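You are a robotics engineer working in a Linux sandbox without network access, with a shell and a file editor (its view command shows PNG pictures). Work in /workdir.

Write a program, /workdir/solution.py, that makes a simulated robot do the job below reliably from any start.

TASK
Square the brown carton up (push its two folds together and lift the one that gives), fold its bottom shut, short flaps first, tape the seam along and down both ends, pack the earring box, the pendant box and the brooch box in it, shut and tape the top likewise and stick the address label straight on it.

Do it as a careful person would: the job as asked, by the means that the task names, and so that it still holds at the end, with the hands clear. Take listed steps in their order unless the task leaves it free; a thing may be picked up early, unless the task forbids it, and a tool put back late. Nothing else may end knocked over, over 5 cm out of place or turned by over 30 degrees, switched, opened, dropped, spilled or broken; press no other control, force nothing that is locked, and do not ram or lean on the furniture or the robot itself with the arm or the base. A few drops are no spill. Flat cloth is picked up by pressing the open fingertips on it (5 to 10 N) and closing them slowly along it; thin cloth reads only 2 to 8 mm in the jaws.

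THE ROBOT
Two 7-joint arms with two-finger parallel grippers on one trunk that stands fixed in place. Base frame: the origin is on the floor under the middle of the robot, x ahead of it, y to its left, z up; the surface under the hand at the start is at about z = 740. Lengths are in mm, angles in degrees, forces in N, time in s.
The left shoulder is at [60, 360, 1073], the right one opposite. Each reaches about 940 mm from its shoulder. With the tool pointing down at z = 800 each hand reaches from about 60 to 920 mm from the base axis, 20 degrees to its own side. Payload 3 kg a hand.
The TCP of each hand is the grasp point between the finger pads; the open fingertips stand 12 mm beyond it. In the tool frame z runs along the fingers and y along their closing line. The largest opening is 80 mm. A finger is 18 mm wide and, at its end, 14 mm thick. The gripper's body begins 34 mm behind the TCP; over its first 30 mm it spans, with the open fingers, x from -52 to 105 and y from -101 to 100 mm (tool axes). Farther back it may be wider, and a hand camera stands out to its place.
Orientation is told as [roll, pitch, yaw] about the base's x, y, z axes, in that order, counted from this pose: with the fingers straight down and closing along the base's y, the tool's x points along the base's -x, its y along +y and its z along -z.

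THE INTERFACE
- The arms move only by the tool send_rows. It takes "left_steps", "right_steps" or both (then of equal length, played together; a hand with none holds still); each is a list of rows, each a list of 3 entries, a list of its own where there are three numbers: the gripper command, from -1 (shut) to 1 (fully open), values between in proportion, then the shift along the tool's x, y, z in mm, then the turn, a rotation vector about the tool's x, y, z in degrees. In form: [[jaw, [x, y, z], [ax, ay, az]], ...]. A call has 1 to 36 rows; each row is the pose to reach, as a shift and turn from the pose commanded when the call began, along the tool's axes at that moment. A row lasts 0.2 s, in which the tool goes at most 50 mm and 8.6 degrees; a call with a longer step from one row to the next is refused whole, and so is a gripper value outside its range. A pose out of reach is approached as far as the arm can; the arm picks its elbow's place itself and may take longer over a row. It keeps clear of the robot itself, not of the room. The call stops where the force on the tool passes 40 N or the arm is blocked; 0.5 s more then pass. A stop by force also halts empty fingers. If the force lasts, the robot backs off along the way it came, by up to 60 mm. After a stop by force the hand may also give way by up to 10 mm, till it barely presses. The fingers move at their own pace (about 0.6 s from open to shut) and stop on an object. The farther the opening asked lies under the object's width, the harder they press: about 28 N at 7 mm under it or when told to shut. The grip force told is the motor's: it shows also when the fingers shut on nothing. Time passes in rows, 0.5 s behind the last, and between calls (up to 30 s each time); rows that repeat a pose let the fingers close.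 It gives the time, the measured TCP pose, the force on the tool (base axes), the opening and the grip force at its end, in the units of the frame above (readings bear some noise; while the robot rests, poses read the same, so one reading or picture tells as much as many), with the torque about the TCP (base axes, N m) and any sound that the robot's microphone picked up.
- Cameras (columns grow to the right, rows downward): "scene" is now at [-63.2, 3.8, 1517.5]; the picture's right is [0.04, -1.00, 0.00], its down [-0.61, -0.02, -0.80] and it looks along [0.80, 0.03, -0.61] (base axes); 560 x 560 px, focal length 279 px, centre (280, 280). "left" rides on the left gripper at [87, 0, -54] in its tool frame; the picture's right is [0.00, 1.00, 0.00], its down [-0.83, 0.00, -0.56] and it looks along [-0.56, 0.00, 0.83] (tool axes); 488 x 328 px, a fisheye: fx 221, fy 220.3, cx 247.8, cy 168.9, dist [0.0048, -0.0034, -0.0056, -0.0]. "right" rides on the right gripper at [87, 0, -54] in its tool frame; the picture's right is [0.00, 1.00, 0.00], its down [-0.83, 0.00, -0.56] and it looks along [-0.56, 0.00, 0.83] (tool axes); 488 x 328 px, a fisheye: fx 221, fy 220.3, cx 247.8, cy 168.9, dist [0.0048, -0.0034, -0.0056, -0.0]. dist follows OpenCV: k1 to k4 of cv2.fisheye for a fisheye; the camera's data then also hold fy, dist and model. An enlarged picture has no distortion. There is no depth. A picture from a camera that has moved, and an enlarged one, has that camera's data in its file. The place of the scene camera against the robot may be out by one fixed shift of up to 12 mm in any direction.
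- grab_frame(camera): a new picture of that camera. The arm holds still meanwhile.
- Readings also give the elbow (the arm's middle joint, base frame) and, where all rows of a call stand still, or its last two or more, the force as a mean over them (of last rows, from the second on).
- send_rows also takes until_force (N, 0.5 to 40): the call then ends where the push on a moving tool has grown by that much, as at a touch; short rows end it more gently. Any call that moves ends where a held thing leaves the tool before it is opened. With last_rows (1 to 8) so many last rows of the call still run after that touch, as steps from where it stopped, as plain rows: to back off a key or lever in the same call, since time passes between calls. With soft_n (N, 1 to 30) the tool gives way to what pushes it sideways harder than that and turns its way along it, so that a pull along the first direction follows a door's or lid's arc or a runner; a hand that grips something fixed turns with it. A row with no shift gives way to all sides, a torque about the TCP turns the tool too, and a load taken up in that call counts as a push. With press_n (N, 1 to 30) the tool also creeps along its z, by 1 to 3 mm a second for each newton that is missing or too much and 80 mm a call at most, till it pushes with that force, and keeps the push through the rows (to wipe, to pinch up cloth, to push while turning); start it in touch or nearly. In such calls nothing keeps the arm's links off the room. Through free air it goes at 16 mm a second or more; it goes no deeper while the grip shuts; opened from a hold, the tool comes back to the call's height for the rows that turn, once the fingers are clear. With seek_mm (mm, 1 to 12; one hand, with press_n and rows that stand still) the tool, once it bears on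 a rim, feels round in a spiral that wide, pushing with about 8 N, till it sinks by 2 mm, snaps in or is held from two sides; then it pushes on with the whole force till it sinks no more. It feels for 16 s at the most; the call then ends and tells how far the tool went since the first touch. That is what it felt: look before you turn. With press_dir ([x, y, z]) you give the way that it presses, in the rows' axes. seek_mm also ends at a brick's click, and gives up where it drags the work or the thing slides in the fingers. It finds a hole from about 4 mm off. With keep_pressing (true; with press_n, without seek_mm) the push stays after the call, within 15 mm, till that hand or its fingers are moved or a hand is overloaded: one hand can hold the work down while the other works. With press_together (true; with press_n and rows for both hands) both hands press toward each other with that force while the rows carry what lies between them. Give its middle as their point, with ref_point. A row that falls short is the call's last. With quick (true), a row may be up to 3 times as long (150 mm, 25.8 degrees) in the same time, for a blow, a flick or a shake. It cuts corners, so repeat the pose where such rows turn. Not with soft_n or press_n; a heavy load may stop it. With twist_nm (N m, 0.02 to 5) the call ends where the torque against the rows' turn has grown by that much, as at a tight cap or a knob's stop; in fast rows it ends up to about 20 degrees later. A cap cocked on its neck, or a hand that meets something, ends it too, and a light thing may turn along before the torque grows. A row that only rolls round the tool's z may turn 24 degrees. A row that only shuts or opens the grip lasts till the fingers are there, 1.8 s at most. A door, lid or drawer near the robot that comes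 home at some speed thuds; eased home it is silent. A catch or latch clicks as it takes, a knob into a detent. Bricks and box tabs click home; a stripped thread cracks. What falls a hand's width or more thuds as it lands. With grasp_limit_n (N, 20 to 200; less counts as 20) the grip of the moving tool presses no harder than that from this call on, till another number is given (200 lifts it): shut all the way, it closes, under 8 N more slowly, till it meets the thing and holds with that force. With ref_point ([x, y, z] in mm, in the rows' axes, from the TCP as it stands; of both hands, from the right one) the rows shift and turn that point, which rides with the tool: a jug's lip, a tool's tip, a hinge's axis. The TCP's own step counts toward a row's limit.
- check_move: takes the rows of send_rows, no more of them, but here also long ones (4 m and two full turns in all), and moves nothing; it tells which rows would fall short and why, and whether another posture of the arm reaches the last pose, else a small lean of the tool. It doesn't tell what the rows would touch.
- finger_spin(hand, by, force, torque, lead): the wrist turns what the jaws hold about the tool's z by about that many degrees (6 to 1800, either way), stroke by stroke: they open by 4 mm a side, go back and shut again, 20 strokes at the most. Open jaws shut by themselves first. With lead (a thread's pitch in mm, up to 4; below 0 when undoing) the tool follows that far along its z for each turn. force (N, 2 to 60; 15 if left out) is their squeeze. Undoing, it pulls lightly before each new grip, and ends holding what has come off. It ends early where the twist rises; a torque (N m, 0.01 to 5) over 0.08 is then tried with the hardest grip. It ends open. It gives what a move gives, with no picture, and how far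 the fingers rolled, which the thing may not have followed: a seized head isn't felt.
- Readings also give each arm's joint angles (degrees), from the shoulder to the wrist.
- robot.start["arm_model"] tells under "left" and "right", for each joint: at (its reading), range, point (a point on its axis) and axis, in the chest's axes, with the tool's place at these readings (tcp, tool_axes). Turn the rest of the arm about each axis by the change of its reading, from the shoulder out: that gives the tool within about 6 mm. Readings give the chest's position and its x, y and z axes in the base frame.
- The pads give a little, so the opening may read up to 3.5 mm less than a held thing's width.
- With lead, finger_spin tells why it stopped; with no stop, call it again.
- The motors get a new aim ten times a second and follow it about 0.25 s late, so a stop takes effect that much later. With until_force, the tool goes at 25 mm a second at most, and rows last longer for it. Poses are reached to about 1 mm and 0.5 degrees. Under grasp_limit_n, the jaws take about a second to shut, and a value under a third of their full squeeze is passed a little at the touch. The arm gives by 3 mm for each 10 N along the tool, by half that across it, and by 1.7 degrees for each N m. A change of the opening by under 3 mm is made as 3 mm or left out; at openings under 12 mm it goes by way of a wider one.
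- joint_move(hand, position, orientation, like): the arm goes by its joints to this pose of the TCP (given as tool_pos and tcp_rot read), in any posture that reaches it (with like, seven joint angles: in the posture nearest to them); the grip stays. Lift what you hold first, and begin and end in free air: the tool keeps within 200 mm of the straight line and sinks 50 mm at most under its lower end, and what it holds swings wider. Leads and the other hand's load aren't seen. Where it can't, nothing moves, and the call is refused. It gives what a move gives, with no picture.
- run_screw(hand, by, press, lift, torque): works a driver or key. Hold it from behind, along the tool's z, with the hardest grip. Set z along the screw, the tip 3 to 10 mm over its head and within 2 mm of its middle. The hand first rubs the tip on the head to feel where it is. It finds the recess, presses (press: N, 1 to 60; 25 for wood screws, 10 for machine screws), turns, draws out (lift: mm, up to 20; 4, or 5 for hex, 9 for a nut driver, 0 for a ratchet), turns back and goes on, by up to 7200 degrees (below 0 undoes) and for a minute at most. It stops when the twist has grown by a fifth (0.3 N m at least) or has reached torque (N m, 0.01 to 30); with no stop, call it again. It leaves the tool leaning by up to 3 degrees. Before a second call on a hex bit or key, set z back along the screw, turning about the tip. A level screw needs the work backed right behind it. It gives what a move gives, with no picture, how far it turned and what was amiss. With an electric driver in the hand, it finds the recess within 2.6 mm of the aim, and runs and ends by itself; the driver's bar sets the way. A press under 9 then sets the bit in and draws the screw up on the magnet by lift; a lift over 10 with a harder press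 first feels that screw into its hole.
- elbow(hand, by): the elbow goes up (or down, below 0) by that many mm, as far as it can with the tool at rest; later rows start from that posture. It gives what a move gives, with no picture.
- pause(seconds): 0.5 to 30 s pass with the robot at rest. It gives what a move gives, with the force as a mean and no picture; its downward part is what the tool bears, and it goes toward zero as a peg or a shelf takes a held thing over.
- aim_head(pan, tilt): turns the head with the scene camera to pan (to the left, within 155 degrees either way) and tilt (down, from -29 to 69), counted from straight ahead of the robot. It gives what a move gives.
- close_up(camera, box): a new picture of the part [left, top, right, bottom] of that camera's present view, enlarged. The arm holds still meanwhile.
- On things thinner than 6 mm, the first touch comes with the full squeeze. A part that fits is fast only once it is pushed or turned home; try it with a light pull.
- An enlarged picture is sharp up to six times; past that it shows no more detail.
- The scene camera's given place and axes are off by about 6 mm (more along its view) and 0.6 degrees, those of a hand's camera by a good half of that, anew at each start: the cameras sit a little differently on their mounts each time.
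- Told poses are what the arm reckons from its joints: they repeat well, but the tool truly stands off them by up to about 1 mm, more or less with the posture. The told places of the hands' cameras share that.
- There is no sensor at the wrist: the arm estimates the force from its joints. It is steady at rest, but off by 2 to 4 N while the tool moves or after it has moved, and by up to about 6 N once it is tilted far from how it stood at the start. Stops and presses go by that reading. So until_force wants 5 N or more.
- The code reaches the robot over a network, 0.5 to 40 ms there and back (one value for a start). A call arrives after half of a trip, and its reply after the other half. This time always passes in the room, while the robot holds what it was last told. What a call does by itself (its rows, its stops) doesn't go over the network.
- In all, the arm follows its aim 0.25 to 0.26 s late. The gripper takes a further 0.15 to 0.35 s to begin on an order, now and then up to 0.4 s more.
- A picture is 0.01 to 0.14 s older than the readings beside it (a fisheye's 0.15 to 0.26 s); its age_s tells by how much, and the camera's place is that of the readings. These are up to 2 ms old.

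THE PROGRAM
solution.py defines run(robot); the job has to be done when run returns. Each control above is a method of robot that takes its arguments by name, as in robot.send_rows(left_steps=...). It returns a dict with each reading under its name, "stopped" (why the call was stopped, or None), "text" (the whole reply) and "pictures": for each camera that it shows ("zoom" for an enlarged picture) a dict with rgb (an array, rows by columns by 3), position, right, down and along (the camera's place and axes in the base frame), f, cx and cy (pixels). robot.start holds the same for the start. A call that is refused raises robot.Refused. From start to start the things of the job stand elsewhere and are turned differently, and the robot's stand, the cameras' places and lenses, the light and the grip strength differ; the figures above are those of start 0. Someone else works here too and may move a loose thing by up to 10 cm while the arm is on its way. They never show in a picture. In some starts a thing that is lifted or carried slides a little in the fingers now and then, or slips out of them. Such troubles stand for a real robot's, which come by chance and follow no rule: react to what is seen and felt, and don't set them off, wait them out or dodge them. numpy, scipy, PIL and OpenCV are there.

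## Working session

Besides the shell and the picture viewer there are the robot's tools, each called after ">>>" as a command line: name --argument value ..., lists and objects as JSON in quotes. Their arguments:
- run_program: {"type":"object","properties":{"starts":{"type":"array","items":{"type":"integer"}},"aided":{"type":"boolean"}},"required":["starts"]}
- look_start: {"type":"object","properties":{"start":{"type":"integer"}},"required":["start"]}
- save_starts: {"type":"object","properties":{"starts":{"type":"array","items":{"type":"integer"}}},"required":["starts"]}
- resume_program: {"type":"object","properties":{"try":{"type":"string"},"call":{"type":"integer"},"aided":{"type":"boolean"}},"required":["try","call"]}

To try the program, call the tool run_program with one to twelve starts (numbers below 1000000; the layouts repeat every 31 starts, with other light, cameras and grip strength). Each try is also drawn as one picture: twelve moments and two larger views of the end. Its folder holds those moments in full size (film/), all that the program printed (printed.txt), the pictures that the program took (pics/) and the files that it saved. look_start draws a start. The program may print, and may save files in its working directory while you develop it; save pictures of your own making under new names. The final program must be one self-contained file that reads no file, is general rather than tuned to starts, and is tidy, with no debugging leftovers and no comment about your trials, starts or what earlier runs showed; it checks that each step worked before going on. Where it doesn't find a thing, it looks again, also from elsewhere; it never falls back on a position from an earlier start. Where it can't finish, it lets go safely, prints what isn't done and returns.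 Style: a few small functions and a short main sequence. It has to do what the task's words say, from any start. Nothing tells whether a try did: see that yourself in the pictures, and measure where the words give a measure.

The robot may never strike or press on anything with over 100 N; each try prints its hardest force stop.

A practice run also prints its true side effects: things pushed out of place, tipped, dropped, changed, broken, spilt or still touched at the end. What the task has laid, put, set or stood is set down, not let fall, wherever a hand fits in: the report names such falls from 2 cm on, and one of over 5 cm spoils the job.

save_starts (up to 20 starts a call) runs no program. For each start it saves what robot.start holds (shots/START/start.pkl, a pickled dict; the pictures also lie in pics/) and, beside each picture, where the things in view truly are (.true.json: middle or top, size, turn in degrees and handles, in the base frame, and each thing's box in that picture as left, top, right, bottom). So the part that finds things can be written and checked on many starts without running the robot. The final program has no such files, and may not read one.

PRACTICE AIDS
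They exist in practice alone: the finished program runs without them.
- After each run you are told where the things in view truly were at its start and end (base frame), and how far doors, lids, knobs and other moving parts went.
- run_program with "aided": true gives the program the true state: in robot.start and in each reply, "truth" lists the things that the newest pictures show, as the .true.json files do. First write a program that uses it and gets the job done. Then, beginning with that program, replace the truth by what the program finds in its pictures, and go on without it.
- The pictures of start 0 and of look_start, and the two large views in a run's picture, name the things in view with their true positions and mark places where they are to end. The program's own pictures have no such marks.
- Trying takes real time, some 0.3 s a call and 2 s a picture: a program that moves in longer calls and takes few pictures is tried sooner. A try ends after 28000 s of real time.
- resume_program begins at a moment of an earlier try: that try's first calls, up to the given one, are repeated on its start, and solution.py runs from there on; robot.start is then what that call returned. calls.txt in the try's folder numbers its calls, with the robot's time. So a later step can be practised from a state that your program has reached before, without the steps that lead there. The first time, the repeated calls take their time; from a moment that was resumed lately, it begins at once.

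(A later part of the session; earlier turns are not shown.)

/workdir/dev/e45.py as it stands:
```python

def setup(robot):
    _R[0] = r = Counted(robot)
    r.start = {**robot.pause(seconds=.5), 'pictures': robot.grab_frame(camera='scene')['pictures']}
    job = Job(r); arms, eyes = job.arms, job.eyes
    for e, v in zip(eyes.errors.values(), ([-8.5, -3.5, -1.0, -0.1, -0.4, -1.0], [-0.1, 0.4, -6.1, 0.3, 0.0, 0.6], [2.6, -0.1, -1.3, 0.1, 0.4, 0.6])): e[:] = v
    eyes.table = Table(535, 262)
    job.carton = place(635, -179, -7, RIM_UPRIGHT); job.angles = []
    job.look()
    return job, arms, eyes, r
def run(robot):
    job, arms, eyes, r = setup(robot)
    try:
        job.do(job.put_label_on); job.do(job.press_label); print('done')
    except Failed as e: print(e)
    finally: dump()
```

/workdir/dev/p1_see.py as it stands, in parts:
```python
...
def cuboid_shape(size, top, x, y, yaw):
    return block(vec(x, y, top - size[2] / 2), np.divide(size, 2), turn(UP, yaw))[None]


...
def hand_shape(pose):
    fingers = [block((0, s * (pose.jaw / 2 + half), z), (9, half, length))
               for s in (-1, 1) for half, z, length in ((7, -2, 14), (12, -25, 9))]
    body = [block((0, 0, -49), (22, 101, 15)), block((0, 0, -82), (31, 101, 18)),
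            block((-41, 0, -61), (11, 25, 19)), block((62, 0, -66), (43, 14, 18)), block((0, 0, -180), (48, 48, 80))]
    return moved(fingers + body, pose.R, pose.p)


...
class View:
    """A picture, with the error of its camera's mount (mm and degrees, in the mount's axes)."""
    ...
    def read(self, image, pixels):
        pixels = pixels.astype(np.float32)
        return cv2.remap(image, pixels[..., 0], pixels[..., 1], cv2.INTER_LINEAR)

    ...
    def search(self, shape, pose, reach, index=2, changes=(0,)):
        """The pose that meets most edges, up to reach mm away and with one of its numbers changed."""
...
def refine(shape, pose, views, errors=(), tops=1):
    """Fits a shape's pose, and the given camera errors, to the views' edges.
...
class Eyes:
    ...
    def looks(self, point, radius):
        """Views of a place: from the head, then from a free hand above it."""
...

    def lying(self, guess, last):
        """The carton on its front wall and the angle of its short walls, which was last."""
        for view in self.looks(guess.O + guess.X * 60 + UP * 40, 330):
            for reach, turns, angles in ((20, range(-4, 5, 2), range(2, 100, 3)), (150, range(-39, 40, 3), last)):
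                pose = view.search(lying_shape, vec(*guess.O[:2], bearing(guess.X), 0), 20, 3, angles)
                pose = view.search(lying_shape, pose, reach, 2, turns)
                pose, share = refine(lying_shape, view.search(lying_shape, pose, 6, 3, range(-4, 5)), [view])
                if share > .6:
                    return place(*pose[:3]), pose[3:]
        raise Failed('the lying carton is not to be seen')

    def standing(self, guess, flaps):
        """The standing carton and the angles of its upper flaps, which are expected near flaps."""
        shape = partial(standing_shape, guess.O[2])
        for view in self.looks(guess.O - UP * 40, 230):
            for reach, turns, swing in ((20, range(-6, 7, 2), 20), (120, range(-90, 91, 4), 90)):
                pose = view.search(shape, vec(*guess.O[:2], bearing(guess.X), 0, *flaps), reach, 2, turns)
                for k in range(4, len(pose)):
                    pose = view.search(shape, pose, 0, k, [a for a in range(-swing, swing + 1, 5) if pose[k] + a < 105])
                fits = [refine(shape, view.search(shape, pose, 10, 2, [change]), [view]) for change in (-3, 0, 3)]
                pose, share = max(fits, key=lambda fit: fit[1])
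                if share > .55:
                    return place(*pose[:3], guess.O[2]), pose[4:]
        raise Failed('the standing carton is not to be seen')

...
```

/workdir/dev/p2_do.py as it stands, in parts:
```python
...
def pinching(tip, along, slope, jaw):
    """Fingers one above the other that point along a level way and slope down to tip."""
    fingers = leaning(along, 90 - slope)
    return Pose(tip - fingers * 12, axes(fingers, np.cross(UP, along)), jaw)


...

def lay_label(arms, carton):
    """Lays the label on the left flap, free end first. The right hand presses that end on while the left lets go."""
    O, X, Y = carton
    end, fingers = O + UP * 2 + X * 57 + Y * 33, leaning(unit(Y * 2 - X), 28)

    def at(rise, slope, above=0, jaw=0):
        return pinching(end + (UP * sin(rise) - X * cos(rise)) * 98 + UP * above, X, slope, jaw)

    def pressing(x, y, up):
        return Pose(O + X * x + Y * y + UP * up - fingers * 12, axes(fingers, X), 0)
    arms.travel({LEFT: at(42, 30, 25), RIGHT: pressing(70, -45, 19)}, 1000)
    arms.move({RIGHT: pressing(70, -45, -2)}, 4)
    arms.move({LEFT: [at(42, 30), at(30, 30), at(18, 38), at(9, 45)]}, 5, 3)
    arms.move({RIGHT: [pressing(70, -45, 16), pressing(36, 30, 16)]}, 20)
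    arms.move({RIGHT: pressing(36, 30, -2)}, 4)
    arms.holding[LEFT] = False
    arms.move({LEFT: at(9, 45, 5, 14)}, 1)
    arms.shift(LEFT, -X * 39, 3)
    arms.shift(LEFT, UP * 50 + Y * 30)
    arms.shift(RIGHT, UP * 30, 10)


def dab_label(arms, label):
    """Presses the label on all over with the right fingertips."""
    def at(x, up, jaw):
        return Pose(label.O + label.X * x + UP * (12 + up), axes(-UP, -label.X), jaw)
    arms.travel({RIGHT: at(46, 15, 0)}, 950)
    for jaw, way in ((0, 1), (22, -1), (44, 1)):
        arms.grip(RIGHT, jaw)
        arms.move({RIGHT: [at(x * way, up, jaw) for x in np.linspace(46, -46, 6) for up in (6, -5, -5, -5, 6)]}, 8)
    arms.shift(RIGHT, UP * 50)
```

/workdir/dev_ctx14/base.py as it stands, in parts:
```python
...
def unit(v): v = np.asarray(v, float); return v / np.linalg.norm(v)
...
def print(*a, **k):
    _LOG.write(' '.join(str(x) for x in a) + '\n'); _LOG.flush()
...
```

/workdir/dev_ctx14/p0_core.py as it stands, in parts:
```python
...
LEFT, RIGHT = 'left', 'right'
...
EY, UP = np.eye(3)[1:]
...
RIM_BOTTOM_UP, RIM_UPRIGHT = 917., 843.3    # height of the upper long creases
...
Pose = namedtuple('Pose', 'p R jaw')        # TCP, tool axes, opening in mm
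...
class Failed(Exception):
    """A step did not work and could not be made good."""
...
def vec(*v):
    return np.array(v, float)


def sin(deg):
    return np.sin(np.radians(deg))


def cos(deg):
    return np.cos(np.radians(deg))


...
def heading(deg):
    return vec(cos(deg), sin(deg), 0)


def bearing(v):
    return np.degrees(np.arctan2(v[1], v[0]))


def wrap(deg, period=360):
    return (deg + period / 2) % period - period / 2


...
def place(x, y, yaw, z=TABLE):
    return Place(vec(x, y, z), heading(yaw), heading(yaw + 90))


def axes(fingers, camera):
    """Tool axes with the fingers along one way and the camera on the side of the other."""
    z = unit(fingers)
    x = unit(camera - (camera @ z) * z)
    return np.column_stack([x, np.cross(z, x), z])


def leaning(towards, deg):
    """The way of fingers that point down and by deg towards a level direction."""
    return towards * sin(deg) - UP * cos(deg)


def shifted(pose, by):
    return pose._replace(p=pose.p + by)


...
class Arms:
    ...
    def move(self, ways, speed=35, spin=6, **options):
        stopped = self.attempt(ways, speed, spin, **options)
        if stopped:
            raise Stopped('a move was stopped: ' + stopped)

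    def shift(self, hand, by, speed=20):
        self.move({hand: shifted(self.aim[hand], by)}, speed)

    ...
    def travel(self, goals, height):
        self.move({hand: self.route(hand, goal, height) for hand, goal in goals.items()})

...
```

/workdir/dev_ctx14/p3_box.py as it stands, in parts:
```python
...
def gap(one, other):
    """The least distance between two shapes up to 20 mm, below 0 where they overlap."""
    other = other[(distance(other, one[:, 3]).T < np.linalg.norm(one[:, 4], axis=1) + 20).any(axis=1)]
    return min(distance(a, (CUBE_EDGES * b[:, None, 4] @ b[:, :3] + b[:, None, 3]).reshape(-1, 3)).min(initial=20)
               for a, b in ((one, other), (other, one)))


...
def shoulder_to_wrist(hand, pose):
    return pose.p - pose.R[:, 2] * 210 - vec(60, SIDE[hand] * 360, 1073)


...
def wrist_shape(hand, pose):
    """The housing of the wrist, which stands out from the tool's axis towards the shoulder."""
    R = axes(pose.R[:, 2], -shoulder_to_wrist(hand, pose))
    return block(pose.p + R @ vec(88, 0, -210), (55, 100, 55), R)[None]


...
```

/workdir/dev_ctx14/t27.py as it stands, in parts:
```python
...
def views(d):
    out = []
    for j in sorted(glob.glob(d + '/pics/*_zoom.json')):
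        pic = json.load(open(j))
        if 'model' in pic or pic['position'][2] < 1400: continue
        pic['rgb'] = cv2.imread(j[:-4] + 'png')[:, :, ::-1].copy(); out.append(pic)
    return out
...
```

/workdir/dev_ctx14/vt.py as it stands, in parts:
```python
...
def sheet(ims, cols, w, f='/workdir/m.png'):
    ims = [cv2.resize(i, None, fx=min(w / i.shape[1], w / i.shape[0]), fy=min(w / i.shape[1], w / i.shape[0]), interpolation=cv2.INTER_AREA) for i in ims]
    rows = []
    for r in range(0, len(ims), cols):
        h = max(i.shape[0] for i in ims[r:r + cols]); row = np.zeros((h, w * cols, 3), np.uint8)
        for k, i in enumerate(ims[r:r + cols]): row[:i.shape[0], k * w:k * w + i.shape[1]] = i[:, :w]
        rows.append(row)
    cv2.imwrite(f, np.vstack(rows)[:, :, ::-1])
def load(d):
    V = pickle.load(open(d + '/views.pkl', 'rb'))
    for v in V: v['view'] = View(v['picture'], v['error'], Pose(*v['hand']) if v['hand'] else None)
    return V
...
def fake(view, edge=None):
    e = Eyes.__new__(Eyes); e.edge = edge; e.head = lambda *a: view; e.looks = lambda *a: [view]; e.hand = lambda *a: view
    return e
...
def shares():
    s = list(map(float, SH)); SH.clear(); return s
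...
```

```bash
cd /workdir && sed 's/Bt=.*add:/add:/' runs/088_start193/log.txt | cut -c1-420; python3 - <<'E'
exec(open('/workdir/dev/vt.py').read())
V=[v for v in pickle.load(open('runs/088_start193/views.pkl','rb')) if 'tag' in v]
print([(v['tag'],v['camera']) for v in V])
sheet([v['picture']['rgb'] for v in V if v['tag'] in (11,12,13,14,17)][:10],2,488)
E
```

```text
#1 park:3 lF[0 1 -2]w80 rF[1 -2 0]w78 add:840,35,815/-90/0 red:758,-617,769/9/0   
   see #2 s standing [ 635 -180   -7] 0.68,0.75,0.75 err [-1.4  0.2 -0.5]
   see #3 address label NONE 0.34 None
   see #4 s address label [843  34   0] 0.93 err [ 2.5 -1.1 -0.4]
#5 take_label:6 lF[0 2 -3]w34 rF[0 -1 0]w78 add:840,35,815/-90/0 red:758,-617,769/9/0 03:55:54  
#6 take_label:7 lF[-2 3 -3]w34 rF[0 -1 0]w78 add:840,35,815/-90/0 red:758,-617,769/9/0 03:55:55  
#7 take_label:8 lF[8 2 3]w1 rF[0 0 0]w78 add:848,35,827/-90/0 red:758,-617,769/9/0 03:55:58  
#8 grip:5 lF[8 1 3]w1 rF[0 0 0]w78 add:848,35,827/-90/0 red:758,-617,769/9/0   
#9 take_label:10 lF[1 1 -4]w0g23 rF[1 0 1]w78 add:794,35,880/-91/52 red:758,-617,769/9/0 03:56:05  
#11 lay_label:10 lF[-1 2 -4]w0g23 rF[-1 0 2]w0 add:656,-149,905/-98/45 red:758,-617,769/9/0 03:56:15  
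       [ 614.8 -143.3  941.9] [ 613.2 -143.5  941.9] [ 701.  -239.1  873.5] [ 700.3 -238.6  872.9] {'name': 'address label', 'centre': [656.0, -149.0, 905.0], 'size': [76.0, 114.0, 0.0], 'yaw': -98.0, 'tilt': 45, 'foot_top_z': [868.0, 943.0]}
#14 lay_label:11 lF[-1 2 -3]w0g24 rF[-6 0 17]w0 add:657,-148,907/-98/43 red:758,-617,769/9/0 03:56:18  
       [ 615.1 -142.9  942.2] [ 613.2 -143.5  941.9] [ 701.4 -239.3  859. ] [ 700.3 -238.6  851.9] {'name': 'address label', 'centre': [657.0, -148.0, 907.0], 'size': [76.0, 114.0, 0.0], 'yaw': -98.0, 'tilt': 43, 'foot_top_z': [870.0, 943.0]}
#17 lay_label:12 lF[4 0 -3]w0g24 rF[-5 0 15]w0 add:646,-147,858/-98/0 red:758,-617,769/9/0 03:56:26  
       [ 595.2 -140.2  870.6] [ 591.3 -140.6  869.1] [ 701.5 -239.   859. ] [ 700.3 -238.6  851.9] {'name': 'address label', 'centre': [646.0, -147.0, 858.0], 'size': [76.0, 114.0, 0.0], 'yaw': -98.0, 'tilt': 0, 'foot_top_z': [844.0, 872.0]}
#20 lay_label:13 lF[1 2 -2]w0g24 rF[1 -3 0]w0 add:645,-147,858/-98/0 03:56:30  
       [ 593.8 -140.2  870.6] [ 591.3 -140.6  869.1] [ 676.9 -160.3  870.4] [ 676.3 -159.9  869.9] {'name': 'address label', 'centre': [645.0, -147.0, 858.0], 'size': [76.0, 114.0, 0.0], 'yaw': -98.0, 'tilt': 0, 'foot_top_z': [844.0, 872.0]}
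#23 lay_label:14 lF[3 2 -2]w0g24 rF[-8 -2 20]w0 add:645,-147,858/-97/0 03:56:34  
       [ 593.8 -140.1  870.5] [ 591.3 -140.6  869.1] [ 677.4 -160.2  860.8] [ 676.3 -159.9  851.9] {'name': 'address label', 'centre': [645.0, -147.0, 858.0], 'size': [76.0, 114.0, 0.0], 'yaw': -97.0, 'tilt': 0, 'foot_top_z': [844.0, 872.0]}
#26 lay_label:16 lF[-1 2 -5]w15 rF[-7 -1 20]w0 add:643,-146,856/-97/0 03:56:39  
       [ 592.8 -139.9  874.4] [ 591.3 -140.6  874.1] [ 677.5 -160.2  860.7] [ 676.3 -159.9  851.9] {'name': 'address label', 'centre': [643.0, -146.0, 856.0], 'size': [76.0, 114.0, 0.0], 'yaw': -97.0, 'tilt': 0, 'foot_top_z': [844.0, 868.0]}
#29 lay_label:17 lF[0 2 -4]w15 rF[-6 -1 20]w0 add:640,-146,846/-97/0 03:56:44  
       [ 554.2 -134.9  874.8] [ 552.7 -135.5  874.1] [ 677.7 -160.2  860.7] [ 676.3 -159.9  851.9] {'name': 'address label', 'centre': [640.0, -146.0, 846.0], 'size': [76.0, 114.0, 0.0], 'yaw': -97.0, 'tilt': 0, 'foot_top_z': [844.0, 847.0]}
#32 lay_label:18 lF[0 3 -4]w15 rF[-6 -1 20]w0 add:640,-146,846/-97/0 03:56:48  
       [ 558.4 -105.9  923.9] [ 556.6 -105.8  924.1] [ 677.8 -160.2  860.7] [ 676.3 -159.9  851.9] {'name': 'address label', 'centre': [640.0, -146.0, 846.0], 'size': [76.0, 114.0, 0.0], 'yaw': -97.0, 'tilt': 0, 'foot_top_z': [844.0, 847.0]}
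#35 lay_label:19 lF[-1 3 -4]w15 rF[1 -3 1]w0 add:640,-146,846/-98/0 03:56:50  
       [ 558.9 -105.9  923.3] [ 556.6 -105.8  924.1] [ 677.  -160.2  881.1] [ 676.3 -159.9  881.9] {'name': 'address label', 'centre': [640.0, -146.0, 846.0], 'size': [76.0, 114.0, 0.0], 'yaw': -98.0, 'tilt': 0, 'foot_top_z': [844.0, 847.0]}
#38 park:3 lF[0 -1 -2]w80 rF[0 0 1]w80 add:640,-146,846/-98/0 red:758,-617,769/9/0   
   see #39 s standing [ 634 -180   -7] 0.65,0.71,0.70 err [-2.5  0.9 -0.1]
   see #40 s address label [ 641 -146   -8] 1.00 err [ 1.1 -0.1  0.1]
[(10, 'left'), (10, 'right'), (11, 'left'), (11, 'right'), (12, 'left'), (12, 'right'), (13, 'left'), (13, 'right'), (14, 'left'), (14, 'right'), (16, 'left'), (16, 'right'), (17, 'left'), (17, 'right'), (18, 'left'), (18, 'right'), (19, 'left'), (19, 'right')]
```

View /workdir/m.png

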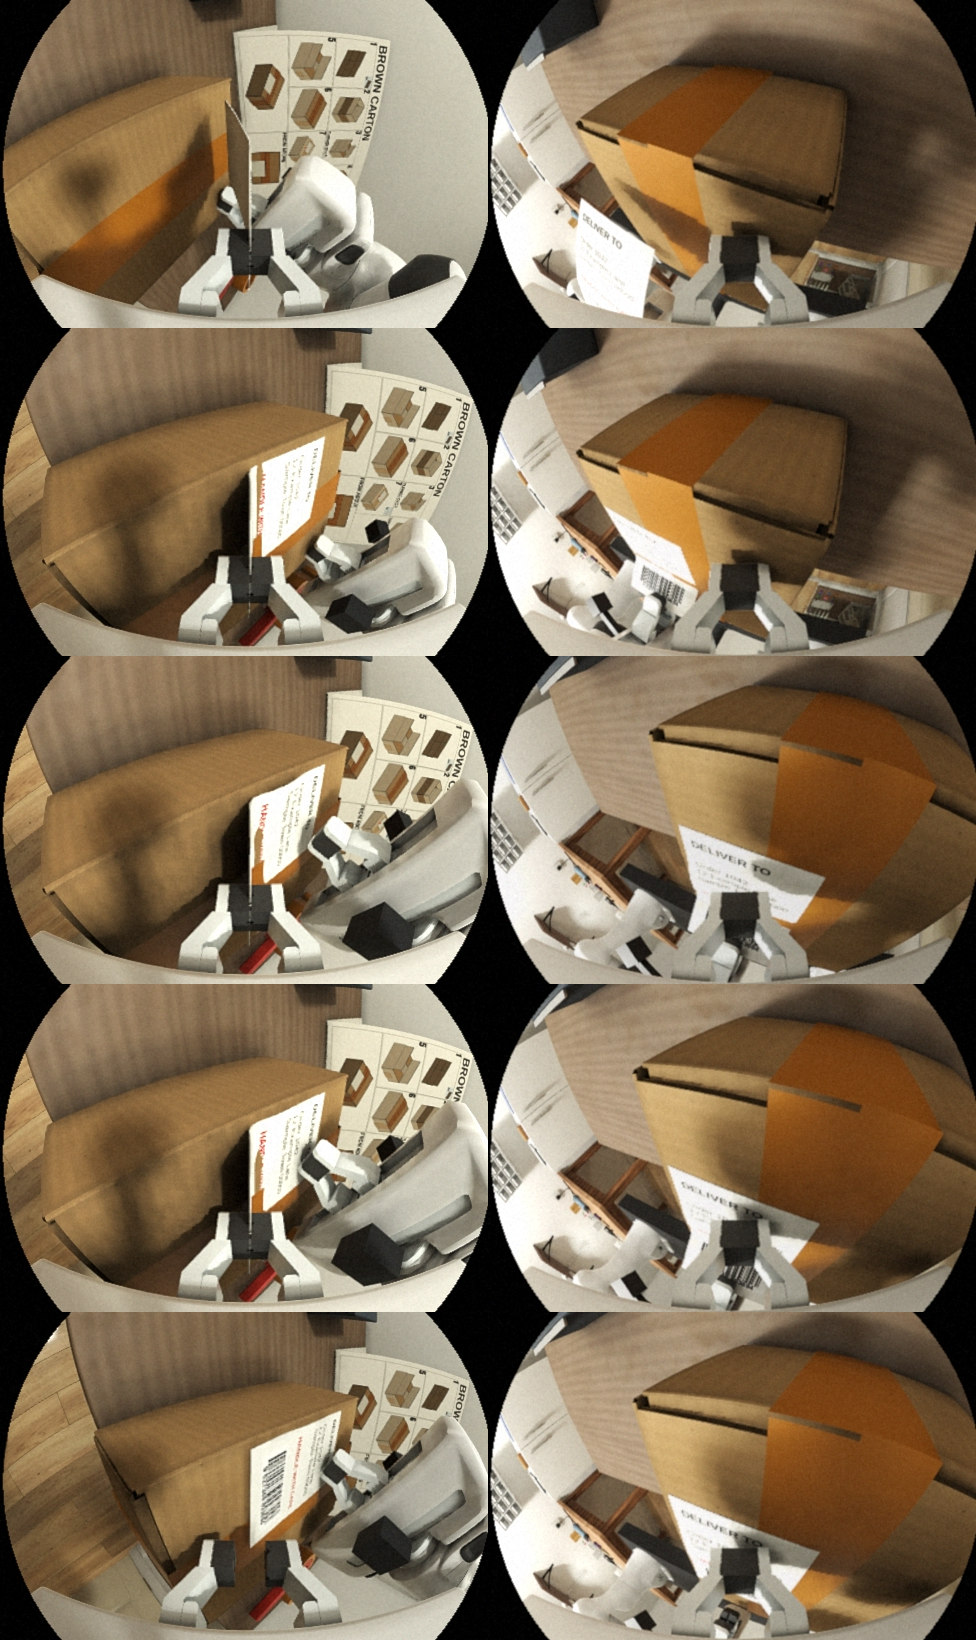

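```bash
cd /workdir && cat > /tmp/ed1.py <<'E'
s = open('/workdir/dev/p2_do.py').read()
a = s.index('def lay_label'); b = s.index('def dab_label')
s = s[:a] + '''def lay_label(arms, carton):
    """Lays the label on the left flap, free end first. The right hand presses that end on while the left lets go."""
    O, X, Y = carton
    end, fingers = O + UP * 2 + X * 57 + Y * 33, leaning(unit(Y * 2 - X), 28)
    press = Pose(end - X * 19 - UP * 4 - fingers * 12, axes(fingers, X), 0)

    def at(rise, slope, above=0, jaw=0):
        return pinching(end + (UP * sin(rise) - X * cos(rise)) * 98 + UP * above, X, slope, jaw)
    arms.travel({LEFT: at(42, 30, 25), RIGHT: shifted(press, UP * 45 + X * 30 - Y * 100)}, 1000)
    arms.move({LEFT: [at(42, 30), at(30, 30), at(18, 38), at(9, 45)]}, 5, 3)
    arms.move({RIGHT: shifted(press, UP * 45 + X * 8)}, 20)
    arms.move({RIGHT: press}, 4)
    arms.holding[LEFT] = False
    arms.move({LEFT: at(9, 45, 5, 14)}, 1)
    arms.shift(LEFT, -X * 39, 3)
    arms.shift(LEFT, UP * 50 + Y * 30)
    arms.shift(RIGHT, UP * 30, 10)


''' + s[b:]
open('/workdir/dev/p2_do.py', 'w').write(s)
E
python3 /tmp/ed1.py; cat > /tmp/g.py <<'E'
exec(open('/workdir/dev/vt.py').read())
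for cx, cy, yaw in ((635,-180,-5), (690,-90,-14)):
  O,X,Y = C = place(cx,cy,yaw,RIM_UPRIGHT)
  end, fingers = O + UP * 2 + X * 57 + Y * 33, leaning(unit(Y * 2 - X), 28)
  press = Pose(end - X * 19 - UP * 4 - fingers * 12, axes(fingers, X), 0)
  def at(rise, slope, above=0, jaw=0):
    return pinching(end + (UP * sin(rise) - X * cos(rise)) * 98 + UP * above, X, slope, jaw)
  box = cuboid_shape((227,157,105), 845.3, cx, cy, yaw)
  w = shifted(press, UP * 45 + X * 30 - Y * 100)
  for l, r in [(at(42,30,25), w), (at(18,38), w), (at(9,45), w), (at(9,45), shifted(press, UP * 45 + X * 8)), (at(9,45), shifted(press, UP * 22 + X * 4)), (at(9,45,5,14), shifted(press, UP*8))]:
    print('hands %.0f' % gap(np.vstack([hand_shape(l), wrist_shape(LEFT,l)]), np.vstack([hand_shape(r), wrist_shape(RIGHT,r)])), 'carton %.0f' % gap(hand_shape(r)[4:], box), 'reach %.0f' % np.linalg.norm(shoulder_to_wrist(RIGHT, r)), np.linalg.norm(shoulder_to_wrist(RIGHT, r._replace(p=vec(*r.p[:2],1000)))).round())
E
python3 /tmp/g.py; ./mp.sh e45.py
```

```text
hands 20 carton 20 reach 675 685.0
hands 20 carton 20 reach 675 685.0
hands 20 carton 20 reach 675 685.0
hands 10 carton 20 reach 671 681.0
hands 11 carton 11 reach 668 677.0
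hands 16 carton -3 reach 664 673.0
hands 20 carton 20 reach 708 717.0
hands 20 carton 20 reach 708 717.0
hands 20 carton 20 reach 708 717.0
hands 10 carton 20 reach 730 739.0
hands 11 carton 11 reach 727 735.0
hands 16 carton -3 reach 724 732.0
```

>>> resume_program --try "086_start193" --call 485 --aided true

```text
start 193: the program ran to its end; ended at 1205 s after 37 calls; force stops 0; side effects: none; picture: runs/089_start193/film.png
truly, at the start (base frame, mm): brown carton middle [715.0, -220.0, 742.0], turned -90.0 degrees; earring box middle [597.0, 0.0, 755.0], turned -44.0 degrees; brown carton inside top [670.0, -220.0, 818.0], turned -90.0 degrees; pendant box middle [584.0, 166.0, 754.0], turned -99.0 degrees; brooch box middle [735.0, 62.0, 756.0], turned -167.0 degrees; address label middle [840.0, 35.0, 815.0], turned -90.0 degrees; brown carton front bottom flap middle [626.0, -220.0, 742.0], turned to 0.0 degrees (shut 90.0, open 0.0); brown carton left bottom flap middle [630.0, -185.0, 748.0], turned to 0.0 degrees (shut 90.0, open 0.0); brown carton back bottom flap middle [626.0, -370.0, 751.0], turned to 0.0 degrees (shut 90.0, open 0.0); brown carton left wall middle [715.0, -185.0, 748.0], turned to 2.0 degrees (shut 90.0, open 0.0); brown carton back wall middle [715.0, -370.0, 751.0], turned to 178.0 degrees (shut 90.0, open 0.0); label feeder middle [866.0, 35.0, 777.0], turned -90.0 degrees; brown carton left top flap middle [800.0, -185.0, 748.0], turned to 0.0 degrees (shut 90.0, open 0.0); brown carton front top flap middle [804.0, -220.0, 742.0], turned to 0.0 degrees (shut 90.0, open 0.0); brown carton back top flap middle [804.0, -370.0, 751.0], turned to 0.0 degrees (shut 90.0, open 0.0)
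truly, at the end (base frame, mm): brown carton middle [627.0, -254.0, 792.0], turned 173.0 degrees; address label middle [641.0, -145.0, 845.0], turned -97.0 degrees; brown carton front top flap middle [632.0, -216.0, 843.0], turned to 90.2 degrees (shut 90.0, open 0.0); brown carton right top flap middle [561.0, -168.0, 839.0], turned to 90.0 degrees (shut 90.0, open 0.0); brown carton right wall middle [523.0, -164.0, 792.0], turned to 88.7 degrees (shut 90.0, open 0.0); red tape gun middle [758.0, -617.0, 769.0], turned 9.0 degrees; brown carton left top flap middle [708.0, -187.0, 839.0], turned to 90.0 degrees (shut 90.0, open 0.0); brown carton back top flap middle [637.0, -139.0, 843.0], turned to 90.3 degrees (shut 90.0, open 0.0)
truly, parts that move: brown carton front bottom flap turns from 90 (shut) to 0 (open) degrees: 0 at the start, 0 to 0 on the way, 0 at the end; brown carton left bottom flap turns from 90 (shut) to 0 (open) degrees: 0 at the start, 0 to 0 on the way, 0 at the end; brown carton back bottom flap turns from 90 (shut) to 0 (open) degrees: 0 at the start, 0 to 90 on the way, 90 at the end; brown carton left wall turns from 90 (shut) to 0 (open) degrees: 2 at the start, 2 to 88.7 on the way, 88.7 at the end; brown carton back wall turns from 90 (shut) to 0 (open) degrees: 178 at the start, 91.3 to 178 on the way, 91.3 at the end; brown carton left top flap turns from 90 (shut) to 0 (open) degrees: 0 at the start, 0 to 90 on the way, 90 at the end; brown carton front top flap turns from 90 (shut) to 0 (open) degrees: 0 at the start, 0 to 90.3 on the way, 90.2 at the end; brown carton back top flap turns from 90 (shut) to 0 (open) degrees: 0 at the start, 0 to 90.3 on the way, 90.3 at the end
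done
```

>>> resume_program --try "086_start193" --call 485 --aided true

```text
start 193: the program ran to its end; ended at 1206 s after 37 calls; force stops 0; side effects: none; picture: runs/090_start193/film.png
truly, at the start (base frame, mm): brown carton middle [715.0, -220.0, 742.0], turned -90.0 degrees; earring box middle [597.0, 0.0, 755.0], turned -44.0 degrees; brown carton inside top [670.0, -220.0, 818.0], turned -90.0 degrees; pendant box middle [584.0, 166.0, 754.0], turned -99.0 degrees; brooch box middle [735.0, 62.0, 756.0], turned -167.0 degrees; address label middle [840.0, 35.0, 815.0], turned -90.0 degrees; brown carton front bottom flap middle [626.0, -220.0, 742.0], turned to 0.0 degrees (shut 90.0, open 0.0); brown carton left bottom flap middle [630.0, -185.0, 748.0], turned to 0.0 degrees (shut 90.0, open 0.0); brown carton back bottom flap middle [626.0, -370.0, 751.0], turned to 0.0 degrees (shut 90.0, open 0.0); brown carton left wall middle [715.0, -185.0, 748.0], turned to 2.0 degrees (shut 90.0, open 0.0); brown carton back wall middle [715.0, -370.0, 751.0], turned to 178.0 degrees (shut 90.0, open 0.0); label feeder middle [866.0, 35.0, 777.0], turned -90.0 degrees; brown carton left top flap middle [800.0, -185.0, 748.0], turned to 0.0 degrees (shut 90.0, open 0.0); brown carton front top flap middle [804.0, -220.0, 742.0], turned to 0.0 degrees (shut 90.0, open 0.0); brown carton back top flap middle [804.0, -370.0, 751.0], turned to 0.0 degrees (shut 90.0, open 0.0)
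truly, at the end (base frame, mm): brown carton middle [624.0, -255.0, 792.0], turned 173.0 degrees; address label middle [636.0, -147.0, 845.0], turned -98.0 degrees; brown carton front top flap middle [629.0, -217.0, 843.0], turned to 90.2 degrees (shut 90.0, open 0.0); brown carton right top flap middle [559.0, -169.0, 839.0], turned to 90.0 degrees (shut 90.0, open 0.0); brown carton right wall middle [521.0, -165.0, 792.0], turned to 88.7 degrees (shut 90.0, open 0.0); red tape gun middle [758.0, -617.0, 769.0], turned 9.0 degrees; brown carton left top flap middle [705.0, -189.0, 839.0], turned to 90.0 degrees (shut 90.0, open 0.0); brown carton back top flap middle [636.0, -140.0, 843.0], turned to 90.3 degrees (shut 90.0, open 0.0)
truly, parts that move: brown carton front bottom flap turns from 90 (shut) to 0 (open) degrees: 0 at the start, 0 to 0 on the way, 0 at the end; brown carton left bottom flap turns from 90 (shut) to 0 (open) degrees: 0 at the start, 0 to 0 on the way, 0 at the end; brown carton back bottom flap turns from 90 (shut) to 0 (open) degrees: 0 at the start, 0 to 90 on the way, 90 at the end; brown carton left wall turns from 90 (shut) to 0 (open) degrees: 2 at the start, 2 to 88.7 on the way, 88.7 at the end; brown carton back wall turns from 90 (shut) to 0 (open) degrees: 178 at the start, 91.3 to 178 on the way, 91.3 at the end; brown carton left top flap turns from 90 (shut) to 0 (open) degrees: 0 at the start, 0 to 90 on the way, 90 at the end; brown carton front top flap turns from 90 (shut) to 0 (open) degrees: 0 at the start, 0 to 90.3 on the way, 90.2 at the end; brown carton back top flap turns from 90 (shut) to 0 (open) degrees: 0 at the start, 0 to 90.3 on the way, 90.3 at the end
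done
```

>>> resume_program --try "086_start193" --call 503 --aided true

```text
start 193: the program ran to its end; ended at 1254 s after 41 calls; force stops 0; side effects: none; picture: runs/091_start193/film.png
truly, at the start (base frame, mm): brown carton middle [715.0, -220.0, 742.0], turned -90.0 degrees; earring box middle [597.0, 0.0, 755.0], turned -44.0 degrees; brown carton inside top [670.0, -220.0, 818.0], turned -90.0 degrees; pendant box middle [584.0, 166.0, 754.0], turned -99.0 degrees; brooch box middle [735.0, 62.0, 756.0], turned -167.0 degrees; address label middle [840.0, 35.0, 815.0], turned -90.0 degrees; brown carton front bottom flap middle [626.0, -220.0, 742.0], turned to 0.0 degrees (shut 90.0, open 0.0); brown carton left bottom flap middle [630.0, -185.0, 748.0], turned to 0.0 degrees (shut 90.0, open 0.0); brown carton back bottom flap middle [626.0, -370.0, 751.0], turned to 0.0 degrees (shut 90.0, open 0.0); brown carton left wall middle [715.0, -185.0, 748.0], turned to 2.0 degrees (shut 90.0, open 0.0); brown carton back wall middle [715.0, -370.0, 751.0], turned to 178.0 degrees (shut 90.0, open 0.0); label feeder middle [866.0, 35.0, 777.0], turned -90.0 degrees; brown carton left top flap middle [800.0, -185.0, 748.0], turned to 0.0 degrees (shut 90.0, open 0.0); brown carton front top flap middle [804.0, -220.0, 742.0], turned to 0.0 degrees (shut 90.0, open 0.0); brown carton back top flap middle [804.0, -370.0, 751.0], turned to 0.0 degrees (shut 90.0, open 0.0)
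truly, at the end (base frame, mm): brown carton middle [630.0, -254.0, 792.0], turned 173.0 degrees; address label middle [638.0, -151.0, 845.0], turned -105.0 degrees; brown carton front top flap middle [635.0, -216.0, 843.0], turned to 90.2 degrees (shut 90.0, open 0.0); brown carton right top flap middle [565.0, -168.0, 839.0], turned to 90.0 degrees (shut 90.0, open 0.0); brown carton right wall middle [527.0, -164.0, 792.0], turned to 88.7 degrees (shut 90.0, open 0.0); red tape gun middle [758.0, -617.0, 769.0], turned 9.0 degrees; brown carton left top flap middle [711.0, -187.0, 839.0], turned to 90.0 degrees (shut 90.0, open 0.0); brown carton back top flap middle [641.0, -139.0, 843.0], turned to 90.3 degrees (shut 90.0, open 0.0)
truly, parts that move: brown carton front bottom flap turns from 90 (shut) to 0 (open) degrees: 0 at the start, 0 to 0 on the way, 0 at the end; brown carton left bottom flap turns from 90 (shut) to 0 (open) degrees: 0 at the start, 0 to 0 on the way, 0 at the end; brown carton back bottom flap turns from 90 (shut) to 0 (open) degrees: 0 at the start, 0 to 90 on the way, 90 at the end; brown carton left wall turns from 90 (shut) to 0 (open) degrees: 2 at the start, 2 to 88.7 on the way, 88.7 at the end; brown carton back wall turns from 90 (shut) to 0 (open) degrees: 178 at the start, 91.3 to 178 on the way, 91.3 at the end; brown carton left top flap turns from 90 (shut) to 0 (open) degrees: 0 at the start, 0 to 90.1 on the way, 90 at the end; brown carton front top flap turns from 90 (shut) to 0 (open) degrees: 0 at the start, 0 to 90.3 on the way, 90.2 at the end; brown carton back top flap turns from 90 (shut) to 0 (open) degrees: 0 at the start, 0 to 90.3 on the way, 90.3 at the end
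the label does not lie straight on the carton
```

```bash
cd /workdir && for r in 089 090 091; do echo $r; sed 's/Bt=.* bro:\([0-9,-]*\/[0-9-]*\)\/9.*add:/c:\1 add:/; s/Bt=.*add:/add:/' runs/${r}_start193/log.txt | grep -v "dab_label\|grip" | cut -c1-170; done
```

```text
089
#1 park:3 lF[0 1 -2]w80 rF[1 -2 0]w78 c:627,-256,792/173 add:840,35,815/-90/0 red:758,-617,769/9/0   
   see #2 s standing [ 635 -180   -7] 0.68,0.75,0.75 err [-1.4  0.2 -0.5]
== #2 put_label_on t=1100 03:58:50
   see #3 address label NONE 0.34 None
   see #4 s address label [843  34   0] 0.93 err [ 2.5 -1.1 -0.4]
#5 take_label:6 lF[-1 2 -3]w34 rF[0 -1 1]w78 c:627,-256,792/173 add:840,35,815/-90/0 red:758,-617,769/9/0 03:59:00  
#6 take_label:7 lF[-1 2 -4]w34 rF[2 0 0]w78 c:627,-256,792/173 add:840,35,815/-90/0 red:758,-617,769/9/0 03:59:02  
#7 take_label:8 lF[6 2 4]w0 rF[2 -1 0]w78 c:627,-256,792/173 add:848,35,827/-90/0 red:758,-617,769/9/0 03:59:06  
#9 take_label:10 lF[0 2 -4]w0g35 rF[1 -1 0]w78 c:627,-256,792/173 add:793,34,881/-90/53 red:758,-617,769/9/0 03:59:16  
#10 lay_label:8 lF[-1 2 -3]w0g35 rF[0 -2 0]w0 c:627,-256,792/173 add:657,-149,907/-97/42 red:758,-617,769/9/0 03:59:26  
#11 lay_label:9 lF[-1 1 -1]w0g35 rF[0 -2 1]w0 c:624,-256,793/173 add:644,-148,858/-97/0 red:758,-617,769/9/0 03:59:34  
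#12 lay_label:10 lF[-2 1 0]w0g35 rF[2 -1 1]w0 c:624,-256,793/173 add:644,-148,858/-97/0 03:59:37  
#13 lay_label:11 lF[0 1 -2]w0g36 rF[-1 -4 19]w0 c:624,-256,792/173 add:644,-148,858/-97/0 03:59:43  
#14 lay_label:13 lF[0 2 -4]w14 rF[-1 -4 19]w0 c:624,-256,792/173 add:642,-148,856/-97/0 03:59:46  
#15 lay_label:14 lF[-1 2 -3]w14 rF[-1 -4 18]w0 c:624,-256,792/173 add:638,-147,845/-97/0 03:59:50  
#16 lay_label:15 lF[-2 1 -4]w14 rF[0 -4 18]w0 c:624,-256,792/173 add:638,-147,845/-97/0 03:59:52  
#17 lay_label:16 lF[-2 1 -4]w14 rF[1 -2 2]w0 c:624,-256,792/173 add:638,-147,845/-97/0 03:59:53  
#18 park:3 lF[0 0 -1]w80 rF[1 -1 1]w80 c:624,-256,792/173 add:638,-147,845/-97/0 red:758,-617,769/9/0   
   see #19 s standing [ 631 -179   -7] 0.68,0.74,0.74 err [-2.2  0.7 -0.4]
   see #20 s address label [ 638 -147   -8] 1.00 err [ 0.4 -0.1 -0.6]
== #20 press_label t=1151 04:00:03
   see #21 s address label [ 638 -147   -8] 1.00 err [ 0.4 -0.  -0.6]
#33 park:3 lF[0 0 -3]w80 rF[-1 1 0]w80 c:627,-254,792/173 add:641,-145,845/-97/0 red:758,-617,769/9/0   
   see #34 s standing [ 635 -177   -7] 0.68,0.76,0.76 err [-1.7  0.9 -0.4]
   see #35 s address label [ 642 -145   -8] 1.00 err [ 0.7  0.  -0.6]
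090
#1 park:3 lF[0 1 -2]w80 rF[1 -2 0]w78 c:627,-256,792/173 add:840,35,815/-90/0 red:758,-617,769/9/0   
   see #2 s standing [ 635 -180   -7] 0.69,0.75,0.76 err [-1.4  0.2 -0.5]
== #2 put_label_on t=1100 04:01:41
   see #3 address label NONE 0.34 None
   see #4 s address label [843  34   0] 0.93 err [ 2.5 -1.1 -0.4]
#5 take_label:6 lF[-1 3 -4]w34 rF[0 0 -1]w78 c:627,-256,792/173 add:840,35,815/-90/0 red:758,-617,769/9/0 04:01:48  
#6 take_label:7 lF[-1 2 -4]w34 rF[0 0 0]w78 c:627,-256,792/173 add:840,35,815/-90/0 red:758,-617,769/9/0 04:01:50  
#7 take_label:8 lF[0 2 2]w0 rF[0 0 0]w78 c:627,-256,792/173 add:833,34,840/-90/41 red:758,-617,769/9/0 04:01:52  
#9 take_label:10 lF[0 2 -4]w0g35 rF[0 0 0]w78 c:627,-256,792/173 add:791,33,883/-90/53 red:758,-617,769/9/0 04:01:59  
#10 lay_label:8 lF[-1 2 -3]w0g35 rF[1 -2 0]w0 c:627,-256,792/173 add:653,-150,908/-98/45 red:758,-617,769/9/0 04:02:07  
#11 lay_label:9 lF[-3 3 -4]w0g35 rF[1 0 1]w0 c:624,-256,792/173 add:640,-148,859/-97/1 red:758,-617,769/9/0 04:02:12  
#12 lay_label:10 lF[-2 1 -3]w0g35 rF[2 -1 1]w0 c:624,-257,792/173 add:640,-149,859/-97/2 04:02:14  
#13 lay_label:11 lF[-2 2 -7]w0g35 rF[1 -3 18]w0 c:623,-256,792/173 add:641,-148,858/-97/0 04:02:18  
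#14 lay_label:13 lF[-2 2 -4]w14 rF[0 -3 18]w0 c:623,-256,792/173 add:640,-148,857/-98/0 04:02:22  
#15 lay_label:14 lF[0 3 -4]w14 rF[1 -2 17]w0 c:623,-256,792/173 add:635,-147,845/-98/0 04:02:25  
#16 lay_label:15 lF[-2 2 -4]w14 rF[1 -3 18]w0 c:623,-256,792/173 add:635,-147,845/-98/0 04:02:27  
#17 lay_label:16 lF[-2 2 -4]w14 rF[2 -2 0]w0 c:622,-256,792/173 add:634,-148,845/-98/0 04:02:28  
#18 park:3 lF[0 0 -3]w80 rF[2 0 0]w78 c:622,-256,792/173 add:634,-148,845/-98/0 red:758,-617,769/9/0   
   see #19 s standing [ 630 -180   -8] 0.68,0.76,0.76 err [-0.9  0.2 -0.7]
   see #20 s address label [ 635 -148   -8] 1.00 err [0.8 0.3 0. ]
== #20 press_label t=1152 04:02:37
   see #21 s address label [ 635 -148   -8] 1.00 err [ 0.8  0.3 -0. ]
#33 park:3 lF[0 0 -2]w80 rF[1 -1 2]w80 c:624,-255,792/173 add:636,-147,845/-98/0 red:758,-617,769/9/0   
   see #34 s standing [ 632 -179   -8] 0.72,0.79,0.79 err [-1.   0.3 -0.7]
   see #35 s address label [ 637 -147   -8] 1.00 err [ 0.6  0.4 -0. ]
091
#1 park:3 lF[-1 0 -3]w80 rF[2 0 2]w80 c:627,-257,792/173 add:482,460,986/0/90 red:758,-617,769/9/0   
   see #2 s standing [ 635 -180   -7] 0.67,0.74,0.75 err [-1.3  1.1 -0.5]
== #2 put_label_on t=1152 04:05:23
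   see #3 address label NONE 0.32 None
#5 looks:6 lF[-2 1 -3]w80 rF[3 0 1]w80 c:627,-257,792/173 add:546,113,1006/-24/88 red:758,-617,769/9/0   
#8 park:3 lF[-1 1 -2]w80 rF[1 1 0]w80 c:627,-257,792/173 add:489,478,988/-12/73 red:758,-617,769/9/0   
#9 looks:6 lF[-1 0 -2]w80 rF[0 1 1]w80 c:627,-257,792/173 add:626,233,1006/0/86 red:758,-617,769/9/0   
#12 park:3 lF[-1 1 -2]w80 rF[0 0 2]w80 c:627,-257,792/173 add:489,473,987/-12/77 red:758,-617,769/9/0   
   see #12 address label NONE 0.49 None
#14 lay_label:8 lF[1 3 -3]w0g33 rF[-1 -1 0]w0 c:627,-257,792/173 add:653,-157,908/-104/44 red:758,-617,769/9/0 04:05:50  
#15 lay_label:9 lF[-2 1 0]w0g33 rF[-1 -1 0]w0 c:628,-257,792/173 add:641,-155,860/-103/5 red:758,-617,769/9/0 04:05:55  
#16 lay_label:10 lF[-2 0 0]w0g33 rF[2 -2 0]w0 c:628,-257,792/173 add:641,-155,860/-103/5 04:05:58  
#17 lay_label:11 lF[0 0 -1]w0g33 rF[-2 -2 23]w0 c:628,-257,792/173 add:641,-154,860/-103/5 04:06:03  
#18 lay_label:13 lF[-1 2 -4]w14 rF[-3 -2 23]w0 c:628,-257,792/173 add:640,-154,857/-105/0 04:06:06  
#19 lay_label:14 lF[0 2 -4]w14 rF[-2 -2 23]w0 c:628,-257,792/173 add:636,-153,846/-105/0 04:06:10  
#20 lay_label:15 lF[0 2 -3]w14 rF[-3 -3 23]w0 c:628,-257,792/173 add:636,-153,846/-105/0 04:06:11  
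#21 lay_label:16 lF[0 2 -3]w14 rF[2 -2 0]w0 c:627,-257,792/173 add:635,-153,845/-105/0 04:06:12  
#22 park:3 lF[0 0 -2]w80 rF[1 -1 1]w78 c:627,-257,792/173 add:635,-153,845/-105/0 red:758,-617,769/9/0   
   see #23 s standing [ 634 -180   -8] 0.68,0.74,0.75 err [-2.   0.9 -0.5]
   see #24 s address label [ 636 -153  -15] 1.00 err [ 1.  -0.2 -0.2]
== #24 press_label t=1201 04:06:21
   see #25 s address label [ 636 -153  -15] 1.00 err [ 1.1 -0.2 -0.2]
#37 park:3 lF[0 0 -2]w80 rF[1 0 1]w80 c:630,-254,792/173 add:638,-151,845/-105/0 red:758,-617,769/9/0   
   see #38 s standing [ 638 -178   -7] 0.65,0.74,0.74 err [-1.6  0.3 -0.3]
   see #39 s address label [ 639 -151  -15] 1.00 err [0.8 0.4 0. ]
```

```bash
cd /workdir && cat > /tmp/ed1.py <<'E'
s = open('/workdir/dev/p1_see.py').read()
a = s.index('    def lying(self'); b = s.index('    def standing(self')
s = s[:a] + '''    def lying(self, guess, last):
        """The carton on its front wall and the angle of its short walls, which was last."""
        searches = [(20, range(-4, 5, 2), range(2, 100, 3))]
        searches += [(150, range(-39, 40, 3), [angle]) for angle in (*last, 60, 45, 30, 15, 2)]
        for view in self.looks(guess.O + guess.X * 60 + UP * 40, 330):
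            for reach, turns, angles in searches:
                pose = view.search(lying_shape, vec(*guess.O[:2], bearing(guess.X), 0), 20, 3, angles)
                pose = view.search(lying_shape, pose, reach, 2, turns)
                pose = view.search(lying_shape, pose, 14, 3, [a for a in range(-9, 10) if pose[3] + a > 0])
                pose, share = refine(lying_shape, pose, [view])
                if share > .6:
                    return place(*pose[:3]), pose[3:]
        raise Failed('the lying carton is not to be seen')

''' + s[b:]
open('/workdir/dev/p1_see.py', 'w').write(s)
E
python3 /tmp/ed1.py; cat > dev/t34.py <<'E'
exec(open('/workdir/dev/vt.py').read())
rng = np.random.default_rng(1)
mode = sys.argv[1]
for d in sys.argv[2:]:
    if not os.path.exists(d + '/views.pkl'): continue
    V = pickle.load(open(d + '/views.pkl', 'rb'))
    seen = set()
    for v in V:
        T = v['truth']; c = T.get('brown carton'); w = T.get('brown carton left wall')
        if v['camera'] != 'scene' or not c or not w: continue
        if not ([x for x in v['told'] if x[0] == 'lying'] or (d.endswith('199') and v['n'] > 135 and v['picture']['f'] > 700)): continue
        key = round(w['now'] / 10)
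        if key in seen: continue
        seen.add(key)
        view = View(v['picture'], v['error'], None); e = fake(view)
        off = heading(rng.uniform(0, 360))[:2] * (80 if mode == 'far' else 8)
        g = place(*(c['centre'][:2] + off), c['yaw'] + rng.uniform(-2, 2) * (5 if mode == 'far' else 1)); t0 = time.time()
        try:
            P, a = e.lying(g, [rng.choice([2, 25, 65])]); r = np.r_[P.O[:2] - c['centre'][:2], wrap(bearing(P.X) - c['yaw']), a[0] - w['now']]
        except Failed: r = None
        print(d[5:], v['n'], w['now'], r, shares(), '%.0fs' % (time.time() - t0), '' if r is not None and np.abs(r).max() < 6 else 'BAD', flush=True)
E
(python3 dev/t34.py far runs/086_start199 runs/086_start19[3-6] > /tmp/a.txt &  python3 dev/t34.py near runs/086_start2* runs/084_start17* > /tmp/b.txt; wait); cat /tmp/a.txt /tmp/b.txt
```

```text
086_start202 2 2.0 [-7.7 -3.9  0.2  0.3] [0.79] 2s BAD
084_start171 2 2.0 [ 10.4 -10.7   0.3   1.6] [0.7] 2s BAD
```

```bash
cd /workdir && python3 - <<'E'
exec(open('/workdir/dev/vt.py').read())
V = pickle.load(open('runs/086_start199/views.pkl', 'rb'))
for v in V:
    if v['camera']=='scene' and (v['n']>130 or any(x[0]=='lying' for x in v['told'])): print(v['n'], round(v['picture']['f']), [(x[0], x[1].round()) for x in v['told']], {k:(t.get('now'), t['centre']) for k,t in v['truth'].items() if 'wall' in k or k=='brown carton'})
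E
```

```text
2 922 [('lying', array([ 732., -121.,  -90.,    3.]))] {'brown carton': (None, [715.0, -120.0, 742.0]), 'brown carton back wall': (178.0, [715.0, -270.0, 751.0])}
30 928 [('lying', array([ 715., -119.,  -90.,    2.]))] {'brown carton': (None, [715.0, -120.0, 742.0]), 'brown carton right wall': (2.0, [715.0, -305.0, 744.0]), 'brown carton back wall': (178.0, [715.0, -270.0, 751.0])}
92 916 [('lying', array([ 715., -119.,  -90.,    2.]))] {'brown carton': (None, [715.0, -120.0, 742.0]), 'brown carton right wall': (2.0, [715.0, -305.0, 744.0]), 'brown carton back wall': (178.0, [715.0, -270.0, 751.0])}
107 916 [('lying', array([ 715., -119.,  -90.,    2.]))] {'brown carton': (None, [715.0, -120.0, 742.0]), 'brown carton right wall': (2.0, [715.0, -305.0, 744.0]), 'brown carton back wall': (178.0, [715.0, -270.0, 751.0])}
114 869 [('lying', array([ 623., -149.,  -89.,    2.]))] {'brown carton': (None, [623.0, -150.0, 742.0]), 'brown carton right wall': (2.0, [626.0, -335.0, 744.0]), 'brown carton back wall': (178.0, [625.0, -300.0, 751.0])}
124 869 [('lying', array([ 624., -150.,  -89.,   24.]))] {'brown carton': (None, [624.0, -151.0, 742.0]), 'brown carton back wall': (155.7, [626.0, -287.0, 807.0]), 'brown carton right wall': (24.3, [626.0, -330.0, 773.0])}
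135 644 [] {'brown carton': (None, [625.0, -154.0, 742.0]), 'brown carton right wall': (100.5, [627.0, -252.0, 818.0]), 'brown carton back wall': (79.5, [624.0, -126.0, 893.0]), 'brown carton left wall': (100.5, [623.0, -28.0, 817.0])}
144 869 [] {'brown carton': (None, [625.0, -87.0, 742.0]), 'brown carton right wall': (47.8, [627.0, -249.0, 798.0]), 'brown carton back wall': (132.2, [627.0, -188.0, 857.0])}
153 644 [] {'brown carton': (None, [625.0, -87.0, 742.0]), 'brown carton right wall': (47.8, [627.0, -249.0, 798.0]), 'brown carton back wall': (132.2, [627.0, -188.0, 857.0])}
```

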